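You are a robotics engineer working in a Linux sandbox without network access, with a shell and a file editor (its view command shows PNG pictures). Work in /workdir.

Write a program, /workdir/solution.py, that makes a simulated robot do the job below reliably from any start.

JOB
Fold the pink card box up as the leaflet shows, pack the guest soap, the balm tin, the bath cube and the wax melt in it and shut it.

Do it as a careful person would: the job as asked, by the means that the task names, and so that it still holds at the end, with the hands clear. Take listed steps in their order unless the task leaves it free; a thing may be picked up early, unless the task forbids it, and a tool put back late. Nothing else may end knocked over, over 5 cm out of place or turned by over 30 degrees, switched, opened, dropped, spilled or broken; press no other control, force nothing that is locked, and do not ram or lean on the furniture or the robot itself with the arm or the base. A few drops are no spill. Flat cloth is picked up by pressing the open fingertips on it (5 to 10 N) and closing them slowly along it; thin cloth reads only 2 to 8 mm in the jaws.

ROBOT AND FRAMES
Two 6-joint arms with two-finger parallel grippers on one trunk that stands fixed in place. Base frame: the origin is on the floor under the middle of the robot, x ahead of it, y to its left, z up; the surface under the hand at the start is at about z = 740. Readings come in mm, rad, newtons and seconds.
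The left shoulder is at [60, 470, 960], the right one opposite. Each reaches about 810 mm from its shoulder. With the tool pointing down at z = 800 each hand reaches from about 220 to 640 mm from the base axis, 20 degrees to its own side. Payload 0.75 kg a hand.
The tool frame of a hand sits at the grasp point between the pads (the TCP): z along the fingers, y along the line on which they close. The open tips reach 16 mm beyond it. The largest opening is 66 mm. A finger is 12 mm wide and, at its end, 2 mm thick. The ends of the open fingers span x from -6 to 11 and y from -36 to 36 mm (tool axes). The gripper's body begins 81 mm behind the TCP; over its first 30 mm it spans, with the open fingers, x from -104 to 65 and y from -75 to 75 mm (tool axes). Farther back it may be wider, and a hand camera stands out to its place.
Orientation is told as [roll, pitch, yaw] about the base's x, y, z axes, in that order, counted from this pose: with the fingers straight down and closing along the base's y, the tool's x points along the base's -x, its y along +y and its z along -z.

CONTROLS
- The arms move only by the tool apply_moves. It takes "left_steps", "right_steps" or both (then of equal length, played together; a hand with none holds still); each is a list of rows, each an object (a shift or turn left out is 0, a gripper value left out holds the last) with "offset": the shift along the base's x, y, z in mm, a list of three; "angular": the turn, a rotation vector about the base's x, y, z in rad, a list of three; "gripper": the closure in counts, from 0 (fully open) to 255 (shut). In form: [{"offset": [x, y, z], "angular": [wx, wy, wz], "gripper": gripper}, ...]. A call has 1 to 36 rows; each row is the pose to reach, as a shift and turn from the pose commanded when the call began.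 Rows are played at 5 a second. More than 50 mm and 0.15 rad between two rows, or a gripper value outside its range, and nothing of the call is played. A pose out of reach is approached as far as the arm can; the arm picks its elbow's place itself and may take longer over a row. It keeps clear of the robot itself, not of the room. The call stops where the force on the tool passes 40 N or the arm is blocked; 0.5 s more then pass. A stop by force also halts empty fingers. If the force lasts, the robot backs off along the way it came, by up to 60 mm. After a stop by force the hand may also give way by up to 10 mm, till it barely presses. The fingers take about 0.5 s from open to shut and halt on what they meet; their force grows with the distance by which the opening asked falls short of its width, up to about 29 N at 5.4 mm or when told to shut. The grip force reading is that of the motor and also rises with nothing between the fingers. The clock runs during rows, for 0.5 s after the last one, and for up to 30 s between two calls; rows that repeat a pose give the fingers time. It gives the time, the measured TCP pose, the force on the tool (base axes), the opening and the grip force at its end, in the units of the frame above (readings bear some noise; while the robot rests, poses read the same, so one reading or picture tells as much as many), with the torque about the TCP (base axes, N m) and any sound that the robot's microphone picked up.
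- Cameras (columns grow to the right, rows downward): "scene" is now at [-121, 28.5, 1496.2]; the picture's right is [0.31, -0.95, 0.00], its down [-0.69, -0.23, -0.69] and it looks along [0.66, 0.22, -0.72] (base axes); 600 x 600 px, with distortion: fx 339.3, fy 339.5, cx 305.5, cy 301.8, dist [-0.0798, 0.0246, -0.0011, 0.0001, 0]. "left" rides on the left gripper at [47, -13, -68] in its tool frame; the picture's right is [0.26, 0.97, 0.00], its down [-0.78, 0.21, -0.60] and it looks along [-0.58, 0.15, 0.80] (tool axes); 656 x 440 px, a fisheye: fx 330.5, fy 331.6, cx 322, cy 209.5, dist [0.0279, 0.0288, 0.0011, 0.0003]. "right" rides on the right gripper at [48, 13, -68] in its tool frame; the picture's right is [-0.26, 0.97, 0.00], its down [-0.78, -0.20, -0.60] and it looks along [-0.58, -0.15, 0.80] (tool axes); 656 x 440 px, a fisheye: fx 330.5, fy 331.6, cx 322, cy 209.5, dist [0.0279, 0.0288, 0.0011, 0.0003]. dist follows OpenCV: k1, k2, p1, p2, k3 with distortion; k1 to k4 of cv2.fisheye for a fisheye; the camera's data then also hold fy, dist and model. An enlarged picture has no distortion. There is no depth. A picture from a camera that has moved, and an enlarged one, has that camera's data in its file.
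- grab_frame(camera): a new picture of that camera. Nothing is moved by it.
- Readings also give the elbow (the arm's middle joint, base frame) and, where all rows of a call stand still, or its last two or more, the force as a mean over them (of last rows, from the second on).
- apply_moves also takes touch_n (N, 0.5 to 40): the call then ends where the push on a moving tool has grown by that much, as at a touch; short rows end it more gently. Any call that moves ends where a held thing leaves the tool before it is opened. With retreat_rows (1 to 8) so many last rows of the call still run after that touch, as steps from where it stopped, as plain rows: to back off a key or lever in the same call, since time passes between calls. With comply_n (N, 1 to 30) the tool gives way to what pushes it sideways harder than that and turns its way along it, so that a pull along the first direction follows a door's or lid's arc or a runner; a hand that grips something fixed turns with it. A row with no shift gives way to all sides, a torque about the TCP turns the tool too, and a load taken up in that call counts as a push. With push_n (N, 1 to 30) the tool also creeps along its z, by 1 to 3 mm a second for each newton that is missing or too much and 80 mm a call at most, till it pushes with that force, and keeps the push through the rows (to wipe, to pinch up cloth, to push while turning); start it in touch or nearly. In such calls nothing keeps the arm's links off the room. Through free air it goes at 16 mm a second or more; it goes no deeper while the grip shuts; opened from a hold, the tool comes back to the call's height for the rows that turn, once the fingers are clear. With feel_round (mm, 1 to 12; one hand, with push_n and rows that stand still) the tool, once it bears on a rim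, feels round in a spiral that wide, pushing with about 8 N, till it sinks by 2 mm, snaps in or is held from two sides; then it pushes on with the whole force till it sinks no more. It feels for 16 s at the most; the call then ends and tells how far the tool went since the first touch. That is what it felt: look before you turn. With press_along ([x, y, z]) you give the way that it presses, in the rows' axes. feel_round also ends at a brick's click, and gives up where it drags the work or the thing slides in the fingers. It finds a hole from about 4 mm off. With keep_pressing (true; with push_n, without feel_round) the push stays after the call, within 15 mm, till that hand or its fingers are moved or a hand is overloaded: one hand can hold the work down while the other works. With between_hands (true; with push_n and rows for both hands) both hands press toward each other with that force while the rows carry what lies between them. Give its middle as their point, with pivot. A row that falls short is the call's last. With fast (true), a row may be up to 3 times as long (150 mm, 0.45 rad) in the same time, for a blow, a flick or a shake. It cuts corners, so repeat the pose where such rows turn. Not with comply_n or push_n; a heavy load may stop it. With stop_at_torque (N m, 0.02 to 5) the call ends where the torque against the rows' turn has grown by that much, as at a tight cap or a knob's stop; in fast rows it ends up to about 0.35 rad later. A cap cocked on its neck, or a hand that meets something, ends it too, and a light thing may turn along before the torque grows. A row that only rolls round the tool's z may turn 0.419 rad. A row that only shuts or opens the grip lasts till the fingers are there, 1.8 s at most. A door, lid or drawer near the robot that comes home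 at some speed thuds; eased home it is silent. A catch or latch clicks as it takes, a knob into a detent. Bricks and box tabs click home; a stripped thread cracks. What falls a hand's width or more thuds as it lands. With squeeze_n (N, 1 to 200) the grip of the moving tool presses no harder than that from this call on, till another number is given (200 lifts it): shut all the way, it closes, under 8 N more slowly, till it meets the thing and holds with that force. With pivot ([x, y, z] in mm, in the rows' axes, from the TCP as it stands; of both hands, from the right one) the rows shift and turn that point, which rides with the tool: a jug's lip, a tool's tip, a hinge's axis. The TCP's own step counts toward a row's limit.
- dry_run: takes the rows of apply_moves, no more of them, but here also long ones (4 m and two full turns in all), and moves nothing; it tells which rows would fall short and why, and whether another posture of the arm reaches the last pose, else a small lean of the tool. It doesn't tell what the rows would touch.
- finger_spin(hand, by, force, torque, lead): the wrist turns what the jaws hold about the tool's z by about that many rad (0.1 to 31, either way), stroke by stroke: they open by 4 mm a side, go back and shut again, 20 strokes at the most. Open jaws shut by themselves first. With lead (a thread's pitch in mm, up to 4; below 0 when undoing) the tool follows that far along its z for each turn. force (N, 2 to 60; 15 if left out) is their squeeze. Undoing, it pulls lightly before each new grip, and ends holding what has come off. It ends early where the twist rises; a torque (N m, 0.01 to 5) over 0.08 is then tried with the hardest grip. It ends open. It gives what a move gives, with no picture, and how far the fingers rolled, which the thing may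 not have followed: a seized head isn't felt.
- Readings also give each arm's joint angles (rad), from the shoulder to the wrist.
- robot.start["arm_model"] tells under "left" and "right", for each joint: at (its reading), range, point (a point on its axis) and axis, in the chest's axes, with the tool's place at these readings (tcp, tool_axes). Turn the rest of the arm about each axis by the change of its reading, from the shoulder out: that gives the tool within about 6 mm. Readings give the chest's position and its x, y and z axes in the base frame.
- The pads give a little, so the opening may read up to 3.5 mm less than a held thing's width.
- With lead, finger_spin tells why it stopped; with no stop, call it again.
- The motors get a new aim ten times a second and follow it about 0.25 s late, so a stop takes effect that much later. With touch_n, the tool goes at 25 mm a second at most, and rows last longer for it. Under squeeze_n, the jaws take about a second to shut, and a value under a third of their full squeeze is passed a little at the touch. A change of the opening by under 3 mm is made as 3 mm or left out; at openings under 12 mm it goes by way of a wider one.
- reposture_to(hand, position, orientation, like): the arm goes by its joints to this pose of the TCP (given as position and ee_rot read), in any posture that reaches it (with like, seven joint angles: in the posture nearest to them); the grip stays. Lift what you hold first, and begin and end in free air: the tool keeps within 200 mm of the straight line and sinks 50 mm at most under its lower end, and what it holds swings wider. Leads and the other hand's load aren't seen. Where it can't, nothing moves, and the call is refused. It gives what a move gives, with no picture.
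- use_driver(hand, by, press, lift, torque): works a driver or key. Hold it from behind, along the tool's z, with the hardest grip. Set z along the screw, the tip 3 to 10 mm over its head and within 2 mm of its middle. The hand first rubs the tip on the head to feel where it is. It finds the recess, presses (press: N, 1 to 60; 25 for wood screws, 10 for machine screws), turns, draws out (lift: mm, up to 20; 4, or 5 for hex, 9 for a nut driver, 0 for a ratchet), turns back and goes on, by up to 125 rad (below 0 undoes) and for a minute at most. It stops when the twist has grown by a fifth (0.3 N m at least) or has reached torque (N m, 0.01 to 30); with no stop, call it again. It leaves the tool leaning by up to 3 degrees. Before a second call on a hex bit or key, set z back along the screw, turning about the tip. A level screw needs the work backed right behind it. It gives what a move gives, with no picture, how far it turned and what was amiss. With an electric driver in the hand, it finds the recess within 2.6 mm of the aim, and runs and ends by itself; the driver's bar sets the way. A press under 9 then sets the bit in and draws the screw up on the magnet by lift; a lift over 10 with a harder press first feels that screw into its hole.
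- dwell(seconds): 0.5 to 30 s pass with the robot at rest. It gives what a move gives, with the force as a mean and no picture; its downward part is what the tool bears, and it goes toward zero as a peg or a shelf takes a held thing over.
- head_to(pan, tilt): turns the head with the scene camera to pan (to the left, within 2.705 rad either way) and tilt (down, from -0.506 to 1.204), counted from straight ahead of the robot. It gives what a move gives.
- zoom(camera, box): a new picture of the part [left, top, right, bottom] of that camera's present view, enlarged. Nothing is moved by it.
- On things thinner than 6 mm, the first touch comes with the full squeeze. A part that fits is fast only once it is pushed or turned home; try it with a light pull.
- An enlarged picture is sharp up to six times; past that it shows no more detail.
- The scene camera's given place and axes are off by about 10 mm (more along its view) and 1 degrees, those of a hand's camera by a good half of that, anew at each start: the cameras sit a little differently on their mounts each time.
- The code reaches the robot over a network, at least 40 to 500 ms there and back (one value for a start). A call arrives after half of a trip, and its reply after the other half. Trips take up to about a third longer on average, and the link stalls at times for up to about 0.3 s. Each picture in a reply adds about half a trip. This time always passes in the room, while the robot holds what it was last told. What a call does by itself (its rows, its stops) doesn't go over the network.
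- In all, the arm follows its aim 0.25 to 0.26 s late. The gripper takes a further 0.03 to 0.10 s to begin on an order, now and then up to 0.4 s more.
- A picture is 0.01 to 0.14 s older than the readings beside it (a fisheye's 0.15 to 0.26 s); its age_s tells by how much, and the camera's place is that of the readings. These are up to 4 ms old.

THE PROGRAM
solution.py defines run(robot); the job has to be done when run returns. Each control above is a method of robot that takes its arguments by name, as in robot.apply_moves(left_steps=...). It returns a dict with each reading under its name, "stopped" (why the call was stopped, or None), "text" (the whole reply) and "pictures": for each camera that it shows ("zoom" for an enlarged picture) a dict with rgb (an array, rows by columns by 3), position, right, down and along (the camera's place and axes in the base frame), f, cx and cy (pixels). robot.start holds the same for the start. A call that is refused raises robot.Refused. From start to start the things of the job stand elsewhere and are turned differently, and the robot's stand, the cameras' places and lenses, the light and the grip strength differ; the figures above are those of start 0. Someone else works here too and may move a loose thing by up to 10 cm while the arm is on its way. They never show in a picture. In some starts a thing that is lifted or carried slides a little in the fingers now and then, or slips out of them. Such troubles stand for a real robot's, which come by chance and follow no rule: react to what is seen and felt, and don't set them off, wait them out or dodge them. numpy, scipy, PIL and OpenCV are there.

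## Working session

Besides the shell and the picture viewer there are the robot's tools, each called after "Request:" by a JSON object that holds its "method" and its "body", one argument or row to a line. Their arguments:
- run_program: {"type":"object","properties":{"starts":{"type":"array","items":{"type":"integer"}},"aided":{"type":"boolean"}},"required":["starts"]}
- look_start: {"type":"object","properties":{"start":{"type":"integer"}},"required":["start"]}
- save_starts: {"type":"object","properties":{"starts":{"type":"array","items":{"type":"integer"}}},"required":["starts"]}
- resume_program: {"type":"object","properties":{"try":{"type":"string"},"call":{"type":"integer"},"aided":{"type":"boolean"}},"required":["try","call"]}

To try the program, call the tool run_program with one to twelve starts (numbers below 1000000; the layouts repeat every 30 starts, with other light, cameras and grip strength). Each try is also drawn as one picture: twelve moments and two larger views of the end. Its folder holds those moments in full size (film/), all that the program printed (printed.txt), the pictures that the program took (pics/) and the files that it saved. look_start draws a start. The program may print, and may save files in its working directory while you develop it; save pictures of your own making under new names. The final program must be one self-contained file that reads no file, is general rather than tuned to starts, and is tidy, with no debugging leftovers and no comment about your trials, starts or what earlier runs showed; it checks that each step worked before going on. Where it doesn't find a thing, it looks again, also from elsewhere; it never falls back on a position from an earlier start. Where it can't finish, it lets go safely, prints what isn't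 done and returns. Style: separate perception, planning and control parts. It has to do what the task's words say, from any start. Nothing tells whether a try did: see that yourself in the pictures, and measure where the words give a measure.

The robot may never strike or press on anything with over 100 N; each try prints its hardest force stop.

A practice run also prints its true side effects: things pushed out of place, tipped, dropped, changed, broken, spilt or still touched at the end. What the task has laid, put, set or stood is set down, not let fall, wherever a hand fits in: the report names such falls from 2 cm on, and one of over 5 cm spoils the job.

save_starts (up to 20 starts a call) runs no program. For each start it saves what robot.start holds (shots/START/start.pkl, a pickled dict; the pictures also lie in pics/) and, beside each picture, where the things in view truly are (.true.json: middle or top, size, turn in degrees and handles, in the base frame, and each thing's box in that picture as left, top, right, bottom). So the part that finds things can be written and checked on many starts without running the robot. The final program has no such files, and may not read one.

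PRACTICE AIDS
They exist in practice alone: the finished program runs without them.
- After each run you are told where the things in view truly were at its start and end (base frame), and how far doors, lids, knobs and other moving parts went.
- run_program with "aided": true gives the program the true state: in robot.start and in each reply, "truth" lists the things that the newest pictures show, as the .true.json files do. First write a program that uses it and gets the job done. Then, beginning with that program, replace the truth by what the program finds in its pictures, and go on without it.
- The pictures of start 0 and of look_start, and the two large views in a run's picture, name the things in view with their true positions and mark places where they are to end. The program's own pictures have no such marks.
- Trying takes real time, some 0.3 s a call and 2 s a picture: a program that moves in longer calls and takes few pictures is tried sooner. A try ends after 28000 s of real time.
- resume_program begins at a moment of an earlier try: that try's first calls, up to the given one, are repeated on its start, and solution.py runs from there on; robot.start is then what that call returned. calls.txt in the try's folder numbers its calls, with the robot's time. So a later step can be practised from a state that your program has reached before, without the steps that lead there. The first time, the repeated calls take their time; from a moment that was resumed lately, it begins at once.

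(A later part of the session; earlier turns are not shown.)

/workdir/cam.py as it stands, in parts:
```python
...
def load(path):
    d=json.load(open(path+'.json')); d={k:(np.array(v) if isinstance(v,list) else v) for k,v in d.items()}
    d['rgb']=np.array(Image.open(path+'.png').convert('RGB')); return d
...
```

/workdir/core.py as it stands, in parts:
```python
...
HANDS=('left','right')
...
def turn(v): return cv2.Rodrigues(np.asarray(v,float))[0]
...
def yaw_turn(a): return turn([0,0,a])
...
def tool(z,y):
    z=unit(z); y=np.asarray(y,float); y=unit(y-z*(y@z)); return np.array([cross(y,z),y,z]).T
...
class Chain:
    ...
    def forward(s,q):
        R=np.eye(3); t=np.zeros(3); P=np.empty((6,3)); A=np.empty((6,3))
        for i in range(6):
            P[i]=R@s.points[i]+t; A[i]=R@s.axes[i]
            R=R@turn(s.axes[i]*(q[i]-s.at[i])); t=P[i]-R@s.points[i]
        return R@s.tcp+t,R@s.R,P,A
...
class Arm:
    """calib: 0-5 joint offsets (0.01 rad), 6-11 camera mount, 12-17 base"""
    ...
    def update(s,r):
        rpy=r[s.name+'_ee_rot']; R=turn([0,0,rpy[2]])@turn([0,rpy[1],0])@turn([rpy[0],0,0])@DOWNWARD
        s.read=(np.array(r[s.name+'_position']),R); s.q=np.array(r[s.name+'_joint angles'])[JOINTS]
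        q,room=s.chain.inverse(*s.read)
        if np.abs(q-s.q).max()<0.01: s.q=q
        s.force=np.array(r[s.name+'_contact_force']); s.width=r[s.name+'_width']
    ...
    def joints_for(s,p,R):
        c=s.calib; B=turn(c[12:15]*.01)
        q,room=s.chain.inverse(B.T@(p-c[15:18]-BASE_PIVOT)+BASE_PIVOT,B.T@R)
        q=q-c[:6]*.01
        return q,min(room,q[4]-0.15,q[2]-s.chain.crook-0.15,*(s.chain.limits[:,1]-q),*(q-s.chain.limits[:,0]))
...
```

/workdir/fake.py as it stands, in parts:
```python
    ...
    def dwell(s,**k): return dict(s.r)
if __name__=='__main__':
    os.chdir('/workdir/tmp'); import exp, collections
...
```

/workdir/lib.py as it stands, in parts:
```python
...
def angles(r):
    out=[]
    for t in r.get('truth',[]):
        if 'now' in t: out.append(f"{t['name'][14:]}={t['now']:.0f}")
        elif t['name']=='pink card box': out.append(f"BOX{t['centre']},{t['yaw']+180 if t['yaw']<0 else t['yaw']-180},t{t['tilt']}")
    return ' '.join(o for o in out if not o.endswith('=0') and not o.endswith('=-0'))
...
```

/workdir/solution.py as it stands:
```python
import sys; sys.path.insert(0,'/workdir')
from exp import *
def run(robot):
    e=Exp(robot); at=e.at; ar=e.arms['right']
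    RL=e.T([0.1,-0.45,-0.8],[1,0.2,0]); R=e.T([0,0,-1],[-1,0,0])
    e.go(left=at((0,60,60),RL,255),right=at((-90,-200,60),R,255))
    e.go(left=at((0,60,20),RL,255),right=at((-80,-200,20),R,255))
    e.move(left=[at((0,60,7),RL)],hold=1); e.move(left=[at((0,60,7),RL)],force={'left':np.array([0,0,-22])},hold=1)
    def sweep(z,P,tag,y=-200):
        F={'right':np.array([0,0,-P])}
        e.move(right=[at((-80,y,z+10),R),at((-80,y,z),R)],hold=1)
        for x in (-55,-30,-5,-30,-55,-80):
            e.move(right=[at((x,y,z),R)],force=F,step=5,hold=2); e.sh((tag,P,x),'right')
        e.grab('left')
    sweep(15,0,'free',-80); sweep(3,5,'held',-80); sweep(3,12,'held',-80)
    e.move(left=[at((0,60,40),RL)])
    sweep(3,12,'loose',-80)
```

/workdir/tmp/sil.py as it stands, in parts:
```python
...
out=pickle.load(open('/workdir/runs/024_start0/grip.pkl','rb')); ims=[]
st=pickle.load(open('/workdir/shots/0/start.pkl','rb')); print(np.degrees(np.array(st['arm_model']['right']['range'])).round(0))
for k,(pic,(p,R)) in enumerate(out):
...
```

View /workdir/tmp/a.png

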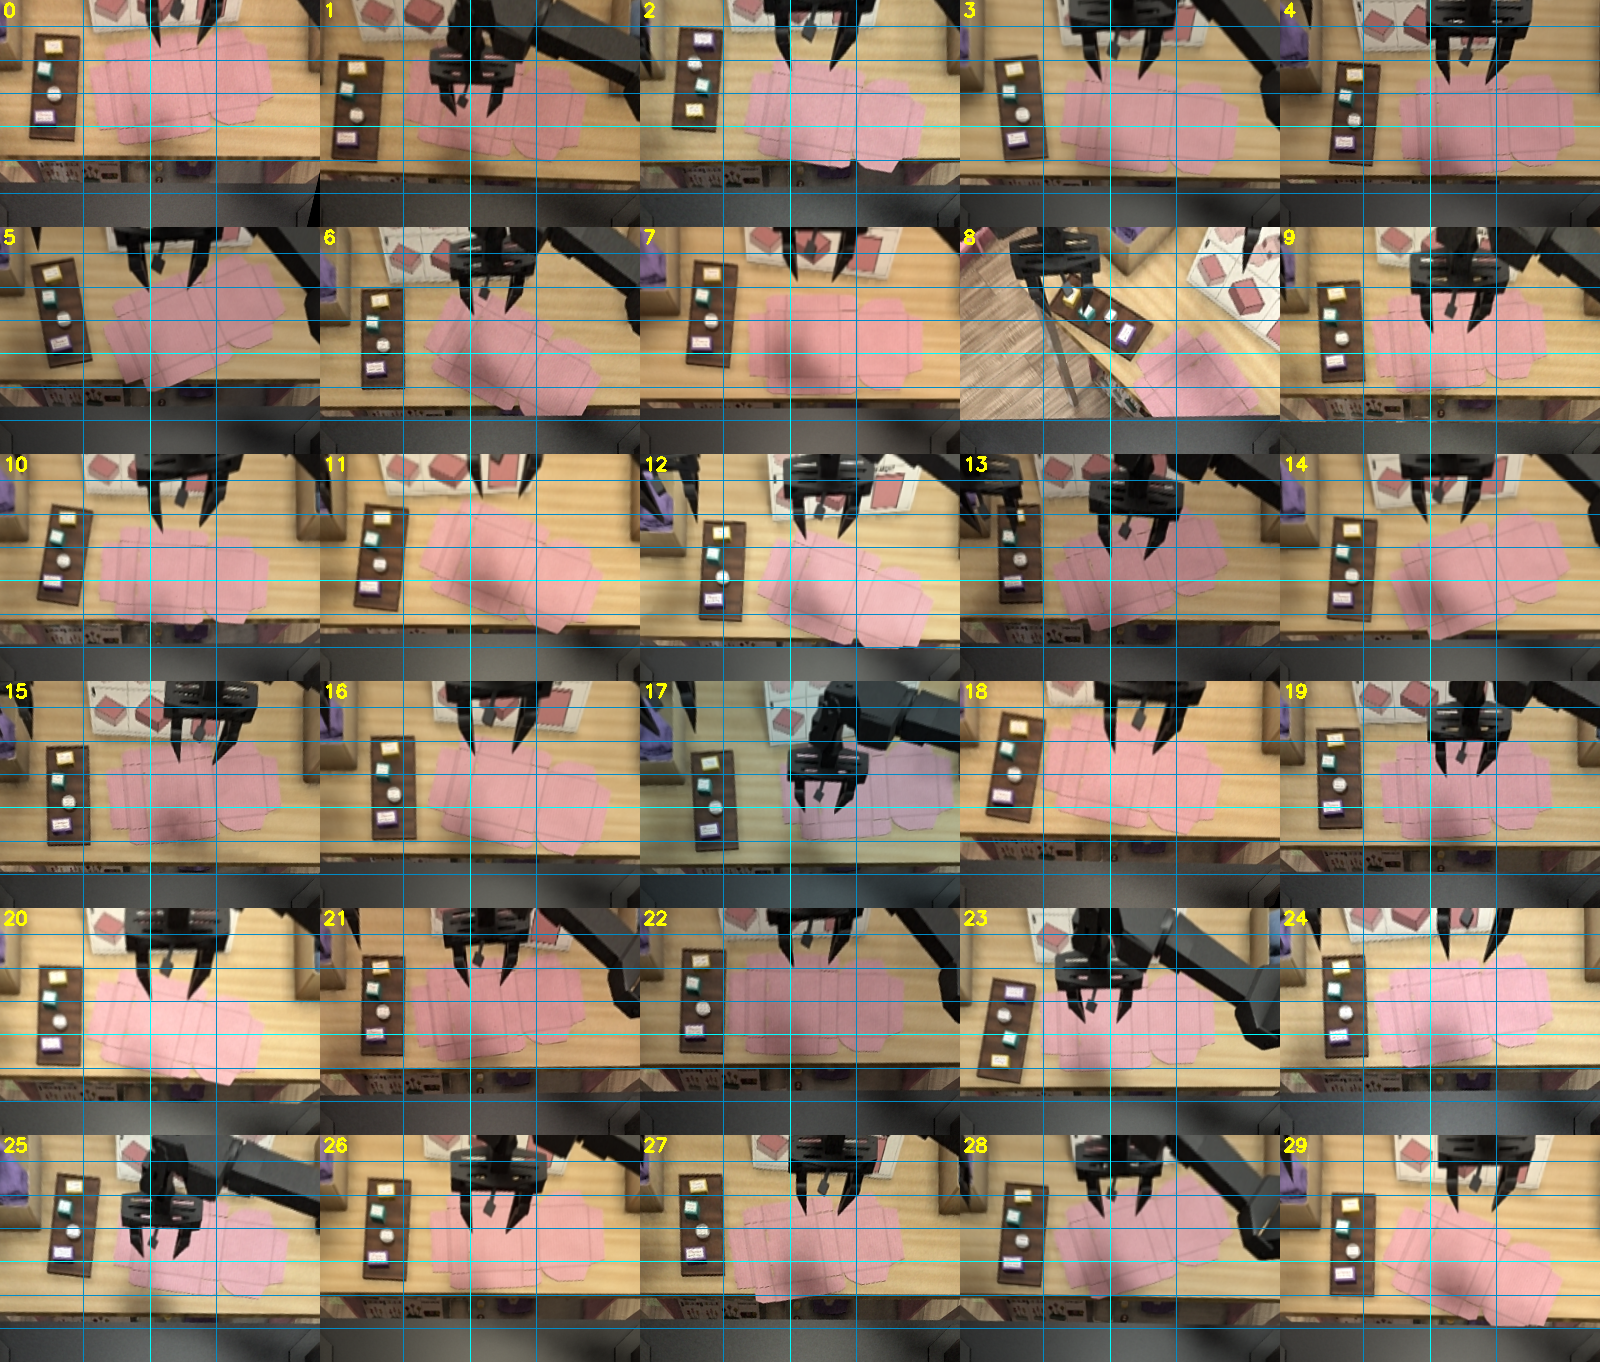

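```bash
cd /workdir; for r in 009 010 011; do echo == $r; cat runs/${r}_start0/solution.py | cut -c1-220; cat runs/${r}_start0/log.txt | cut -c1-130 | tail -32; done
```

```text
== 009
import sys; sys.path.insert(0,'/workdir')
from exp import *
def run(robot):
    e=Exp(robot); at=e.at
    RL=e.T([0.1,-0.55,-0.8],[1,0.2,0])
    e.move(left=[at((0,30,80),RL,255),at((0,30,15),RL)],hold=2); e.sh('air','left')
    e.move(left=[at((0,30,-10),RL)],hold=2); e.sh('down','left'); e.zoom()
    for al in (10,25,40):
        a=rad(al); RR=e.T([np.sin(a),0,-np.cos(a)],[1,0,0])
        A=lambda x,z,g=0: at((x,-10,z),RR,g,-33)
        e.move(right=[A(-156,70),A(-156,10)],hold=2); e.sh('air','right',-33)
        e.move(right=[A(-156,-1.5)],hold=2); e.sh('down','right',-33)
        for x in (-150,-146,-142,-139):
            e.move(right=[A(x,-1.5)],hold=1); e.sh(x,'right',-33)
        e.grab('right')
        for z in (3,7,12,18):
            e.move(right=[A(-139+z*z/102,z)],hold=1); e.sh(z,'right',-33)
        e.grab('right')
        if e.ang['right side']>5: break
    e.move(right=[A(-160,70)])
    e.zoom()
-142 r [-147.2   -5.5    0.1] F [-10.7  -8.1   8.5] w 66.0
-139 r [-146.8   -5.3    0.1] F [-14.6 -11.1  10.9] w 66.0
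    BOX[501.0, -27.0, 741.0],9.0,t0 right side=1
3 r [-146.4   -4.8    0. ] F [ 1.9  8.4 -5.9] w 66.0
7 r [-146.1   -4.7    0.4] F [-0.2  6.1 -7.3] w 66.0
12 r [-137.5  -10.8    8.6] F [ 1.9  1.  -5. ] w 66.0
18 r [-137.4  -11.7   13.5] F [-1.8 -0.8 -5. ] w 66.0
    BOX[502.0, -27.0, 741.0],9.0,t0 right side=1
  !! reach right 95.9 [ 65.2  37.2 101.8 -65.   35.1 173.6]
air r [-150.5  -23.5   12.2] F [-1.7 -3.3  2.7] w 66.0
  !! reach right 103.9 [ 65.2  38.8 101.5 -66.8  34.6 173.6]
down r [-150.7  -24.9    3.4] F [-4.7 -4.5  7.1] w 66.0
  !! reach right 100.1 [ 64.5  39.2 100.7 -66.5  34.4 173.6]
-150 r [-149.3  -23.3    3.1] F [ -9.3 -10.3  10.5] w 66.0
  !! reach right 97.6 [ 64.1  39.5 100.  -66.2  34.2 173.6]
-146 r [-146.9  -21.2    2.9] F [-10.6  -8.9  10.8] w 66.0
  !! reach right 95.0 [ 63.7  39.8  99.4 -65.9  34.1 173.6]
-142 r [-144.9  -20.4    3.1] F [-13.6  -9.9  13.4] w 66.0
  !! reach right 93.1 [ 63.3  40.   99.  -65.7  34.  173.6]
-139 r [-143.1  -19.3    3. ] F [-11.8  -7.1  14.2] w 66.0
    BOX[504.0, -26.0, 741.0],9.0,t0
  !! reach right 88.2 [ 63.1  39.6  98.6 -64.7  34.2 173.6]
3 r [-145.1  -19.7    3.1] F [-8.1 -5.1 -0.4] w 66.0
  !! reach right 85.2 [ 63.1  39.1  98.6 -64.   34.4 173.6]
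7 r [-144.   -19.2    4.5] F [-3.7  2.6 -3.4] w 66.0
  !! reach right 81.3 [ 63.   38.4  98.5 -63.2  34.6 173.6]
12 r [-136.2  -23.7   10.4] F [-0.8 -0.3 -5.3] w 66.0
  !! reach right 76.1 [ 62.8  37.7  98.3 -62.1  34.9 173.6]
18 r [-134.4  -22.6   15.6] F [-0.1 -0.6 -4.9] w 66.0
    BOX[505.0, -25.0, 741.0],9.0,t0
  !! reach right 54.8 [ 65.4  29.3 101.3 -55.5  39.2 173.6]
    BOX[505.0, -25.0, 741.0],9.0,t0
== 010
import sys; sys.path.insert(0,'/workdir')
from exp import *
def run(robot):
    e=Exp(robot); at=e.at
    RL=e.T([0.1,-0.55,-0.8],[1,0.2,0])
    e.move(left=[at((0,30,80),RL,255),at((0,30,15),RL)],hold=2)
    e.move(left=[at((-5,40,-14),RL)],hold=2); e.sh('down','left'); e.grab('left')
    a=rad(25); RR=e.T([np.sin(a),0,-np.cos(a)],[1,0,0])
    A=lambda x,z,g=0,w=33: at((x,10,z),RR,g,-w)
    for mode in ('scoop','squeeze','push'):
        e.move(right=[A(-154,50),A(-154,10),A(-154,-1),A(-142,-1)],hold=2); e.sh(mode,'right',-33)
        if mode=='scoop':
            e.move(right=[A(-142+0.7*z,-1+z) for z in range(1,19)],hold=1)
        elif mode=='squeeze':
            e.move(right=[A(-146,0,255)],hold=4,squeeze_n=4); e.sh('sq','right',-e.arms['right'].width/2)
            e.move(right=[A(-146,z,255) for z in range(1,14)],hold=1)
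        else:
            e.move(right=[A(-142,z) for z in range(0,18)],push_n=5,press_along=list(e.Q[:,0]))
        e.sh('end','right',-e.arms['right'].width/2); e.sh('end','left'); e.grab('right')
        if e.ang['right side']>5: break
    else: return
    for x,z in((-125,25),(-110,30),(-98,30)):
        e.move(right=[A(x,z)],step=5,hold=1); e.sh(x,'right',-33); e.grab('right')
    e.move(right=[A(-150,30)],step=5,hold=1); e.grab('right')
    robot.dwell(seconds=20); e.grab('right')
down l [ 0.6 29.2  8.4] F [ 0.1 -0.8 14.9] w 0.0
    BOX[494.0, -21.0, 741.0],9.0,t0
scoop r [-147.1   13.4   -0.1] F [-8.3 -7.8  6.3] w 66.0
end r [-131.4    8.8   12.4] F [-1.5  0.5 -5.6] w 66.0
end l [ 0.3 30.2  8.5] F [-0.4 -0.5 14.4] w 0.0
    BOX[495.0, -22.0, 741.0],9.0,t0 right side=1
squeeze r [-147.2   13.5   -0.1] F [-8.7 -7.1  5.6] w 66.0
sq r [-145.2   13.7    1.2] F [ 0.8  3.9 -2.3] w 45.6
end r [-119.6    7.2   20.6] F [ 0.5  1.4 -4.1] w 0.0
end l [ 3.4 33.   8.5] F [-1.8  0.6 14.1] w 0.0
    BOX[501.0, -20.0, 741.0],10.0,t0 right side=1
push r [-148.8   14.3   -0.1] F [-10.2  -6.6   7.8] w 66.0
end r [-103.9   12.6   24.4] F [-8.7 -8.4  1.3] w 66.0
end l [-0.9 32.4  8.3] F [-1.1  0.7 14.1] w 0.0
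    BOX[502.0, -19.0, 741.0],9.0,t0 right side=1
== 011
import sys; sys.path.insert(0,'/workdir')
from exp import *
def run(robot):
    e=Exp(robot); at=e.at
    RL=e.T([0.1,-0.55,-0.8],[1,0.2,0])
    e.move(left=[at((0,30,80),RL,255),at((0,30,15),RL)],hold=2)
    e.move(left=[at((-5,40,-14),RL)],hold=2); e.grab('left')
    a=rad(25); RR=e.T([0,np.sin(a),-np.cos(a)],[0,1,0])
    A=lambda y,z,g=0,w=33: at((0,y,z),RR,g,-w)
    e.move(right=[A(-335,50),A(-335,10),A(-335,-1),A(-322,-1)],hold=2); e.sh('at','right',-33)
    def look():
        r=robot.zoom(camera='right',box=[120,110,300,230]); e.truth(r)
        log('      ',[(t['name'][14:],t['centre'][2],t.get('now')) for t in r['truth'] if t['name'][14:] in('lid','lid flap','back wall')])
    look()
    for z in range(1,18,2):
        e.move(right=[A(-322+0.7*(z-1),z-2),A(-322+0.7*z,z-1)],hold=0); e.sh(z,'right',-33); look()
    e.zoom((0,-200,0))
    BOX[495.0, -22.0, 741.0],9.0,t0
at r [   1.5 -327.4    0.4] F [ 2.7 -2.3  3.3] w 66.0
       [('lid flap', 742.0, -0.0), ('lid', 742.0, -0.0)]
1 r [   1.4 -327.4    0.4] F [ 6.7 -2.5 -2.2] w 66.0
       [('lid flap', 742.0, -0.0), ('lid', 742.0, -0.0)]
3 r [   1.  -327.4    0.5] F [ 8.2 -3.5 -4.1] w 66.0
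       [('lid flap', 742.0, -0.0), ('lid', 742.0, 0.0)]
5 r [   0.8 -327.4    0.6] F [ 9.2 -3.1 -5.4] w 66.0
       [('lid flap', 742.0, -0.0), ('lid', 742.0, 0.0)]
7 r [   0.6 -327.5    2.6] F [12.  -2.3 -6.4] w 66.0
       [('lid flap', 743.0, -0.0), ('lid', 742.0, 0.4)]
9 r [   0.4 -327.5    3.3] F [ 6.5 -2.9 -5.6] w 66.0
       [('lid flap', 744.0, -0.0), ('lid', 743.0, 0.5)]
11 r [   0.2 -327.1    4.6] F [ 8.  -4.  -5.2] w 66.0
       [('lid flap', 745.0, -0.0), ('lid', 743.0, 0.7)]
13 r [   0.3 -327.4    6.3] F [ 8.4 -5.2 -5.4] w 66.0
       [('lid flap', 747.0, -0.0), ('lid', 744.0, 0.9)]
15 r [   0.5 -327.3    8.3] F [ 9.2 -4.7 -5.5] w 66.0
       [('lid flap', 749.0, -0.0), ('lid', 745.0, 1.3)]
17 r [   0.4 -327.    10.4] F [ 7.8 -5.  -6.1] w 66.0
       [('lid flap', 750.0, -0.0), ('lid', 746.0, 1.5)]
    BOX[495.0, -22.0, 741.0],9.0,t0 lid=2
```

```bash
cd /workdir
python3 - <<'E'
import pickle,json,glob
for n in (0,12,8):
    T=json.load(open(glob.glob(f'shots/{n}/pics/*scene.true.json')[0]))
    T=T if isinstance(T,list) else T.get('things',T)
    for t in T:
        if n==0 or not t['name'].startswith('pink card box '): print(n,{k:v for k,v in t.items() if k not in('box',)})
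E
```

```text
0 {'name': 'pink card box', 'centre': [493.0, -20.0, 741.0], 'size': [193.0, 163.0, 3.0], 'yaw': -171.0, 'tilt': 0, 'foot_top_z': [740.0, 743.0]}
0 {'name': 'guest soap', 'centre': [393.0, 302.0, 757.0], 'size': [60.0, 40.0, 22.0], 'yaw': -89.0, 'tilt': 0, 'foot_top_z': [746.0, 768.0]}
0 {'name': 'pink card box inside', 'top': [493.0, -22.0, 743.0], 'size': [166.0, 126.0], 'yaw': -171.0}
0 {'name': 'balm tin', 'centre': [460.0, 276.0, 755.0], 'size': [42.0, 42.0, 19.0], 'yaw': -93.0, 'tilt': 0, 'foot_top_z': [746.0, 765.0]}
0 {'name': 'bath cube', 'centre': [528.0, 303.0, 758.0], 'size': [38.0, 38.0, 24.0], 'yaw': -100.0, 'tilt': 0, 'foot_top_z': [746.0, 770.0]}
0 {'name': 'wax melt', 'centre': [594.0, 279.0, 755.0], 'size': [50.0, 36.0, 18.0], 'yaw': -87.0, 'tilt': 0, 'foot_top_z': [746.0, 764.0]}
0 {'name': 'pink card box right side', 'centre': [372.0, -40.0, 741.0], 'moves': 'turns', 'axis': [-0.16, 0.99, 0.0], 'pivot': [398.0, -36.0, 741.0], 'now': 0.0, 'shut_open': [90.0, 0.0]}
0 {'name': 'pink card box right front ear', 'centre': [355.0, 67.0, 741.0], 'handles': [[356.0, 90.0, 741.0]], 'moves': 'turns', 'axis': [0.99, 0.16, 0.0], 'pivot': [359.0, 37.0, 741.0], 'now': -0.0, 'shut_open': [90.0, 0.0]}
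0 {'name': 'pink card box right back ear', 'centre': [390.0, -145.0, 741.0], 'handles': [[397.0, -166.0, 741.0]], 'moves': 'turns', 'axis': [-0.99, -0.16, 0.0], 'pivot': [384.0, -117.0, 741.0], 'now': 0.0, 'shut_open': [90.0, 0.0]}
0 {'name': 'pink card box front wall', 'centre': [476.0, 86.0, 741.0], 'moves': 'turns', 'axis': [0.99, 0.16, 0.0], 'pivot': [480.0, 60.0, 741.0], 'now': -0.0, 'shut_open': [90.0, 0.0]}
0 {'name': 'pink card box back wall', 'centre': [510.0, -126.0, 741.0], 'moves': 'turns', 'axis': [-0.99, -0.16, 0.0], 'pivot': [506.0, -101.0, 741.0], 'now': -0.0, 'shut_open': [90.0, 0.0]}
0 {'name': 'pink card box wall top', 'centre': [471.0, 114.0, 741.0], 'moves': 'turns', 'axis': [0.99, 0.16, 0.0], 'pivot': [472.0, 111.0, 741.0], 'now': -0.0, 'shut_open': [90.0, 0.0]}
0 {'name': 'treat tray', 'centre': [492.0, 281.0, 745.0], 'size': [130.0, 300.0, 11.0], 'yaw': -93.0, 'tilt': 0, 'foot_top_z': [740.0, 751.0]}
0 {'name': 'pink card box inner wall', 'centre': [467.0, 142.0, 741.0], 'handles': [[464.0, 159.0, 741.0]], 'moves': 'turns', 'axis': [0.99, 0.16, 0.0], 'pivot': [471.0, 118.0, 741.0], 'now': -0.0, 'shut_open': [90.0, 0.0]}
0 {'name': 'pink card box right lid wing', 'centre': [417.0, -248.0, 741.0], 'handles': [[404.0, -262.0, 741.0]], 'moves': 'turns', 'axis': [-0.16, 0.99, 0.0], 'pivot': [436.0, -241.0, 741.0], 'now': 0.0, 'shut_open': [90.0, 0.0]}
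0 {'name': 'pink card box lid', 'centre': [527.0, -227.0, 741.0], 'moves': 'turns', 'axis': [-0.99, -0.16, 0.0], 'pivot': [514.0, -151.0, 741.0], 'now': 0.0, 'shut_open': [90.0, 0.0]}
12 {'name': 'pink card box', 'centre': [406.0, -98.0, 741.0], 'size': [193.0, 163.0, 3.0], 'yaw': 161.0, 'tilt': 0, 'foot_top_z': [740.0, 743.0]}
12 {'name': 'guest soap', 'centre': [349.0, 233.0, 757.0], 'size': [60.0, 40.0, 22.0], 'yaw': -88.0, 'tilt': 0, 'foot_top_z': [746.0, 768.0]}
12 {'name': 'balm tin', 'centre': [416.0, 209.0, 755.0], 'size': [42.0, 42.0, 19.0], 'yaw': -92.0, 'tilt': 0, 'foot_top_z': [746.0, 765.0]}
12 {'name': 'bath cube', 'centre': [483.0, 236.0, 758.0], 'size': [38.0, 38.0, 24.0], 'yaw': -99.0, 'tilt': 0, 'foot_top_z': [746.0, 770.0]}
12 {'name': 'wax melt', 'centre': [550.0, 214.0, 755.0], 'size': [50.0, 36.0, 18.0], 'yaw': -86.0, 'tilt': 0, 'foot_top_z': [746.0, 764.0]}
12 {'name': 'treat tray', 'centre': [448.0, 214.0, 745.0], 'size': [130.0, 300.0, 11.0], 'yaw': -92.0, 'tilt': 0, 'foot_top_z': [740.0, 751.0]}
8 {'name': 'pink card box', 'centre': [289.0, -251.0, 741.0], 'size': [193.0, 163.0, 3.0], 'yaw': 125.0, 'tilt': 0, 'foot_top_z': [740.0, 743.0]}
8 {'name': 'guest soap', 'centre': [459.0, -39.0, 757.0], 'size': [60.0, 40.0, 22.0], 'yaw': -30.0, 'tilt': 0, 'foot_top_z': [746.0, 768.0]}
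8 {'name': 'balm tin', 'centre': [515.0, 5.0, 755.0], 'size': [42.0, 42.0, 19.0], 'yaw': -34.0, 'tilt': 0, 'foot_top_z': [746.0, 765.0]}
8 {'name': 'bath cube', 'centre': [527.0, 77.0, 758.0], 'size': [38.0, 38.0, 24.0], 'yaw': -41.0, 'tilt': 0, 'foot_top_z': [746.0, 770.0]}
8 {'name': 'wax melt', 'centre': [581.0, 122.0, 755.0], 'size': [50.0, 36.0, 18.0], 'yaw': -28.0, 'tilt': 0, 'foot_top_z': [746.0, 764.0]}
8 {'name': 'treat tray', 'centre': [528.0, 35.0, 745.0], 'size': [130.0, 300.0, 11.0], 'yaw': -34.0, 'tilt': 0, 'foot_top_z': [740.0, 751.0]}
```

```bash
cd /workdir; cat > carton.py <<'E'
from core import *
TABLE=740.0
HALF_CARD=1.4
def mirrored(points): return [(-x,y) for x,y in points[::-1]]
def symmetric(points): return points+mirrored(points)
# name: parent, a point of the crease, the way out from the crease, outline (all in the flat blank)
PANELS={'base':(None,None,None,symmetric([(96.5,-81.5),(96.5,81.5)])),
 'front wall':('base',(0,81.5),(0,1),symmetric([(97.5,81.5),(97.5,132.5)])),
 'wall top':('front wall',(0,132.5),(0,1),symmetric([(94,132.5),(93.7,139.5)])),
 'inner wall':('wall top',(0,139.5),(0,1),symmetric([(93.7,139.5),(92,188.3),(71,188.3),(69,191.2),(37,191.2),(35,188.3)])),
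 'back wall':('base',(0,-81.5),(0,-1),symmetric([(96.5,-132.6),(96.5,-81.5)])),
 'lid':('back wall',(0,-132.6),(0,-1),symmetric([(92,-285.7),(92,-132.6)])),
 'flap':('lid',(0,-285.7),(0,-1),symmetric([(76.5,-327.6),(87,-285.7)]))}
for name,sign,flip in (('far',1,list),('near',-1,mirrored)):
    PANELS[name+' side']=('base',(96.5*sign,0),(sign,0),flip([(96.5,-78.2),(147.7,-78.2),(147.7,78.2),(96.5,78.2)]))
    PANELS[name+' front ear']=(name+' side',(123*sign,78.2),(0,1),flip([(99.5,78.2),(146,78.2),(146,118.5),(136.5,138),(99.5,138)]))
    PANELS[name+' back ear']=(name+' side',(123*sign,-78.2),(0,-1),flip([(99.5,-136),(136,-136),(146,-116),(146,-78.2),(99.5,-78.2)]))
    PANELS[name+' wing']=('lid',(92*sign,-224),(sign,0),flip([(92,-278),(135.5,-262),(135.5,-186),(123,-163),(112,-149),(102,-141.5),(92,-139)]))
class Carton:
    """Pose of the base and the angle of each crease."""
    def __init__(s,centre,axes,angles=None):
        s.centre=np.array(centre,float); s.axes=axes; s.angles=dict.fromkeys(list(PANELS)[1:],0.0); s.angles.update(angles or {})
    def changed(s,**kw):
        return Carton(kw.get('centre',s.centre),kw.get('axes',s.axes),{**s.angles,**kw.get('angles',{})})
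    def frame(s,name):
        parent,point,out,_=PANELS[name]
        if parent is None: return s.axes,s.centre
        R,t=s.frame(parent); point=np.array([*point,0.]); fold=turn(np.array([out[1],-out[0],0])*s.angles[name])
        return R@fold,t+R@(point-fold@point)
    def at(s,name,points):
        R,t=s.frame(name); return np.asarray(points,float)@R.T+t
    def crease(s,name):
        """origin and axes (out, along, up) of a crease in its parent panel"""
        parent,point,out,_=PANELS[name]; R,t=s.frame(parent)
        return R@[*point,0]+t,R@np.array([[out[0],out[1],0],[-out[1],out[0],0],[0,0,1]],float).T
    def yaw(s): return np.arctan2(s.axes[1,0]-s.axes[0,1],s.axes[0,0]+s.axes[1,1])
def flat_carton(x,y,yaw,**angles): return Carton([x,y,TABLE+HALF_CARD],yaw_turn(yaw),{k.replace('_',' '):np.radians(v) for k,v in angles.items()})
E
cat > clear.py <<'E'
# dev: gripper clearance
from carton import *
from scipy.spatial import cKDTree
def boxpts(x,y,z,d=9):
    g=[np.linspace(a,b,max(2,int((b-a)/d)+2)) for a,b in(x,y,z)]
    P=np.stack(np.meshgrid(*g,indexing='ij'),-1); m=np.ones(P.shape[:3],bool); m[1:-1,1:-1,1:-1]=False; return P[m]
BODY=np.vstack([boxpts((-22,20),(-77,77),(-102,-77)),boxpts((-43,12),(-22,22),(-150,-90)),boxpts((-120,-62),(-25,25),(-145,-98)),boxpts((38,65),(-15,15),(-97,-60)),boxpts((-43,25),(-36,36),(-215,-145))])
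def finger():
    P=[]
    for z in np.arange(16,-78,-5.):
        t=min((16-z)/66,1); xs=np.linspace(-5-25*t,7+20*t,2+int(8*t)); y0,y1=6.5*t,2+25*t
        P+=[(x,y,z) for x in xs for y in (y0,y1)]+[(x,(y0+y1)/2,z) for x in xs[[0,-1]]]
    return np.array(P)
FINGER=finger()
def width(g): return 66*(1-g/255)
def cloud(p,R,g=255,skip=0):
    F=FINGER[FINGER[:,2]<=16-skip]+[0,width(g or 0)/2,0]
    return np.vstack([F,F*[1,-1,1],BODY])@R.T+p
def armcloud(arm,q):
    _,_,P,A=arm.chain.forward(q); return np.vstack([np.linspace(P[2],P[4],12)])
def panelcloud(c,name,d=4):
    O=np.array(PANELS[name][3],np.float32); lo,hi=O.min(0),O.max(0)
    G=[(x,y,0) for x in np.linspace(lo[0],hi[0],int((hi[0]-lo[0])/d)+2) for y in np.linspace(lo[1],hi[1],int((hi[1]-lo[1])/d)+2) if cv2.pointPolygonTest(O,(float(x),float(y)),True)>=-.01]
    return c.at(name,G)
def plate(P): return np.where((P[:,0]<177)&(P[:,2]<850),np.maximum(P[:,0]-177,P[:,2]-850),np.hypot(np.maximum(P[:,0]-177,0),np.maximum(P[:,2]-850,0))).min()
def gap(A,B): return cKDTree(A).query(B)[0].min()
E
cat > tmp/q1.py <<'E'
import sys,pickle; sys.path.insert(0,'/workdir')
from clear import *
S=pickle.load(open('/workdir/shots/0/start.pkl','rb')); arms={h:Arm(h,S) for h in HANDS}; rad=np.radians
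def forkpose(c,name,along,psi,lean,r,flip):
    o,A=c.crease(name); u=A@[np.cos(psi),0,np.sin(psi)]; m=A@[-np.sin(psi),0,np.cos(psi)]
    R=tool(-np.cos(lean)*u-np.sin(lean)*A[:,1],flip*m); return o+along*A[:,1]+r*u-16*R[:,2],R
def best(c,h,name,psis,alongs):
    out=[]
    for al in alongs:
      for lean in range(-45,46,5):
        for flip in(1,-1):
            Ps=[forkpose(c,name,al,rad(p),rad(lean),18,flip) for p in psis]
            room=min(arms[h].joints_for(*P)[1] for P in Ps)
            if room<-.3: continue
            Cl=[cloud(*P,255,30) for P in Ps]
            pl=min(plate(C) for C in Cl); tb=min(C[:,2].min()-743 for C in Cl)
            out.append((round(min(room*200,pl,tb*3)-abs(lean)*.1),al,lean,flip,round(room,2),round(pl),round(tb),round(max(C[:,0].max() for C in Cl))))
    return max(out) if out else None
if __name__=='__main__':
  for name,h,psis,al in(('near side','left',(45,90,135),(-50,0)),('far side','right',(50,90,135),(-50,0)),('far side','left',(50,90,135),(50,0)),('near wing','right',(45,90,138),(0,)),('far wing','right',(50,90,138),(0,))):
    print(name,h)
    for x,y in((350,-80),(380,-80),(420,-80),(380,0),(420,0)):
        print('  ',x,y,*[f'{th}:{best(flat_carton(x,y,rad(th)),h,name,psis,al)}'.replace(' ','') for th in(-30,-15,0,15,30)])
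E
python3 tmp/q1.py
```

```text
near side left
   350 -80 -30:(-12,-50,-40,1,np.float64(-0.04),-5,-2,508) -15:(-27,-50,-45,1,np.float64(-0.01),-22,-7,473) 0:(-64,0,-45,-1,np.float64(0.17),-60,-10,420) 15:(-69,0,-5,1,np.float64(-0.28),-68,21,459) 30:(-64,0,-20,1,np.float64(-0.25),-62,14,439)
   380 -80 -30:(-31,-50,-45,1,np.float64(-0.13),15,-7,540) -15:(-6,-50,-35,-1,np.float64(0.05),-3,2,505) 0:(-34,0,-45,-1,np.float64(0.15),-30,-10,450) 15:(-43,0,-20,1,np.float64(-0.03),-41,14,472) 30:(-36,0,-25,1,np.float64(-0.15),-33,10,464)
   420 -80 -30:None -15:(-15,-50,-40,1,np.float64(-0.05),15,-2,546) 0:(-9,-50,-25,1,np.float64(-0.01),-6,10,523) 15:(-17,-50,-15,1,np.float64(-0.01),-16,17,506) 30:(-17,-50,-15,1,np.float64(-0.07),-16,17,489)
   380 0 -30:(7,-50,-30,-1,np.float64(0.05),38,6,540) -15:(-11,-50,-30,-1,np.float64(0.11),-8,6,506) 0:(-34,0,-45,-1,np.float64(0.28),-30,-10,450) 15:(-41,0,0,1,np.float64(-0.07),-41,22,493) 30:(-25,0,-5,1,np.float64(-0.04),-25,21,484)
   420 0 -30:(-17,-50,-40,1,np.float64(-0.06),47,-2,578) -15:(10,-50,-25,-1,np.float64(0.06),17,10,546) 0:(-7,-50,-5,1,np.float64(-0.01),-6,21,527) 15:(-7,0,-10,1,np.float64(-0.02),-6,19,525) 30:(-1,0,-10,1,np.float64(0.03),0,19,518)
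far side right
   350 -80 -30:(55,-50,0,1,np.float64(0.27),61,22,593) -15:(39,-50,-15,1,np.float64(0.2),57,17,609) 0:(4,-50,-30,1,np.float64(0.04),83,7,628) 15:(-42,-50,-45,1,np.float64(-0.19),125,-7,649) 30:None
   380 -80 -30:(55,-50,-10,1,np.float64(0.28),70,19,610) -15:(28,-50,-25,1,np.float64(0.18),82,10,624) 0:(-9,-50,-35,1,np.float64(-0.03),114,2,653) 15:None 30:None
   420 -80 -30:(39,-50,-20,1,np.float64(0.24),93,14,641) -15:(12,-50,-30,1,np.float64(0.07),120,7,660) 0:(-45,-50,-45,1,np.float64(-0.2),165,-7,680) 15:None 30:None
   380 0 -30:(42,-50,-15,1,np.float64(0.22),63,17,606) -15:(17,-50,-30,1,np.float64(0.1),82,7,620) 0:(-30,-50,-45,1,np.float64(-0.13),125,-7,640) 15:None 30:None
   420 0 -30:(28,-50,-25,1,np.float64(0.19),89,10,635) -15:(-9,-50,-35,1,np.float64(-0.03),119,2,656) 0:None 15:None 30:None
far side left
   350 -80 -30:None -15:None 0:(-60,50,40,1,np.float64(-0.28),96,-3,610) 15:(4,50,35,-1,np.float64(0.08),53,2,586) 30:(31,50,20,-1,np.float64(0.21),33,14,571)
   380 -80 -30:None -15:None 0:None 15:(-10,50,40,-1,np.float64(0.02),80,-2,611) 30:(28,50,25,-1,np.float64(0.17),50,10,595)
   420 -80 -30:None -15:None 0:None 15:(-29,50,45,-1,np.float64(-0.12),121,-7,646) 30:(15,50,30,1,np.float64(0.09),83,6,584)
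   380 0 -30:None -15:None 0:(-30,50,45,-1,np.float64(-0.13),125,-7,640) 15:(17,50,30,-1,np.float64(0.1),82,7,620) 30:(42,50,15,1,np.float64(0.22),56,16,582)
   420 0 -30:None -15:None 0:None 15:(-8,50,35,1,np.float64(-0.02),121,2,635) 30:(28,50,25,-1,np.float64(0.19),89,10,635)
near wing right
   350 -80 -30:(-85,0,0,1,np.float64(0.05),-85,15,352) -15:(-85,0,0,1,np.float64(0.28),-85,15,412) 0:(-60,0,45,1,np.float64(0.19),-55,-13,430) 15:(-1,0,25,1,np.float64(0.28),1,3,533) 30:(41,0,5,1,np.float64(0.22),48,14,592)
   380 -80 -30:(-76,0,-45,-1,np.float64(0.33),-72,-13,410) -15:(-62,0,-45,-1,np.float64(0.3),-57,-13,437) 0:(-33,0,40,1,np.float64(0.22),-29,-9,469) 15:(18,0,20,1,np.float64(0.33),21,7,562) 30:(27,0,-10,1,np.float64(0.14),49,12,599)
   420 -80 -30:(-41,0,-45,1,np.float64(-0.05),-34,-12,452) -15:(-29,0,-40,1,np.float64(0.15),-25,-8,486) 0:(-1,0,0,1,np.float64(0.38),-1,15,537) 15:(37,0,0,1,np.float64(0.21),37,15,602) 30:(0,0,-25,1,np.float64(0.01),63,4,625)
   380 0 -30:(-76,0,-45,-1,np.float64(0.15),-72,-13,410) -15:(-62,0,-45,-1,np.float64(0.16),-57,-13,437) 0:(-33,0,40,1,np.float64(-0.05),-29,-9,469) 15:(14,0,10,1,np.float64(0.24),15,12,565) 30:(-9,0,30,1,np.float64(-0.03),122,0,636)
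   420 0 -30:(-41,0,-45,1,np.float64(-0.06),-34,-12,452) -15:(-29,0,-40,1,np.float64(0.12),-25,-8,486) 0:(-1,0,0,1,np.float64(0.29),-1,15,537) 15:(22,0,10,1,np.float64(0.11),44,12,605) 30:(-57,0,25,1,np.float64(-0.27),149,3,676)
far wing right
   350 -80 -30:(8,0,25,1,np.float64(0.44),16,3,526) -15:(27,0,15,1,np.float64(0.33),30,10,577) 0:(37,0,-5,1,np.float64(0.19),63,14,631) 15:(-31,0,-40,1,np.float64(-0.14),151,-8,692) 30:None
   380 -80 -30:(24,0,15,1,np.float64(0.45),25,10,550) -15:(41,0,5,1,np.float64(0.31),44,14,606) 0:(16,0,-10,1,np.float64(0.08),90,12,662) 15:(-63,0,-45,1,np.float64(-0.29),186,-12,719) 30:None
   420 -80 -30:(41,0,5,1,np.float64(0.42),41,14,579) -15:(42,0,-5,1,np.float64(0.24),69,14,640) 0:(-9,0,-30,1,np.float64(-0.03),135,0,694) 15:None 30:None
   380 0 -30:(24,0,15,1,np.float64(0.38),25,10,550) -15:(41,0,5,1,np.float64(0.22),44,14,606) 0:(6,0,-20,1,np.float64(0.04),91,7,660) 15:None 30:None
   420 0 -30:(41,0,5,1,np.float64(0.36),41,14,579) -15:(36,0,-10,1,np.float64(0.2),66,12,635) 0:(-18,0,-35,1,np.float64(-0.07),140,-3,689) 15:None 30:None
```

```bash
cd /workdir; head -8 runs/021_start0/calls.txt | cut -c1-200; cat l.sh; python3 - <<'E'
import json,glob,numpy as np,sys
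sys.path.insert(0,'/workdir')
from core import *
acc={}
for n in range(30):
    T=json.load(open(glob.glob(f'shots/{n}/pics/*scene.true.json')[0]))
    T=T if isinstance(T,list) else T.get('things',T)
    b=[t for t in T if t['name']=='pink card box']
    if not b: continue
    b=b[0]; Q=yaw_turn(np.radians(b['yaw']+180))
    for t in T:
        if 'pivot' in t:
            acc.setdefault(t['name'][14:],[]).append(np.r_[Q.T@(np.array(t['pivot'])-b['centre']),Q.T@(np.array(t['centre'])-b['centre'])])
for k,v in acc.items(): print(k,len(v),np.mean(v,0).round(1))
E
```

```text
1 4.5 s apply_moves
2 5.6 s apply_moves
3 9.7 s apply_moves
4 11.1 s apply_moves
5 11.3 s zoom
6 13.2 s apply_moves
7 14.3 s apply_moves
8 14.5 s grab_frame
d=$(ls -d /workdir/runs/* | sort -t/ -k4 -n | tail -1); echo $d; cat $d/log.txt
right side 30 [-9.650e+01 -1.000e-01  0.000e+00 -1.221e+02  0.000e+00  0.000e+00]
right front ear 30 [-122.8   78.2    0.  -121.9  107.5    0. ]
right back ear 29 [-122.7  -78.2    0.  -122.  -106.9    0. ]
front wall 29 [2.000e-01 8.150e+01 0.000e+00 1.000e-01 1.073e+02 0.000e+00]
back wall 30 [ 1.000e-01 -8.160e+01  0.000e+00  0.000e+00 -1.073e+02  0.000e+00]
wall top 30 [1.000e-01 1.325e+02 0.000e+00 0.000e+00 1.362e+02 0.000e+00]
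inner wall 29 [1.000e-01 1.395e+02 0.000e+00 2.000e-01 1.644e+02 0.000e+00]
right lid wing 19 [ -92.1 -209.3    0.  -111.8 -212.5    0. ]
lid 15 [  -0.4 -132.6    0.    -0.5 -209.3    0. ]
left front ear 7 [123.   78.4   0.  122.1 107.7   0. ]
left side 9 [ 96.8   0.2   0.  122.3   0.    0. ]
left back ear 2 [ 123.3  -77.8    0.   122.3 -106.     0. ]
```

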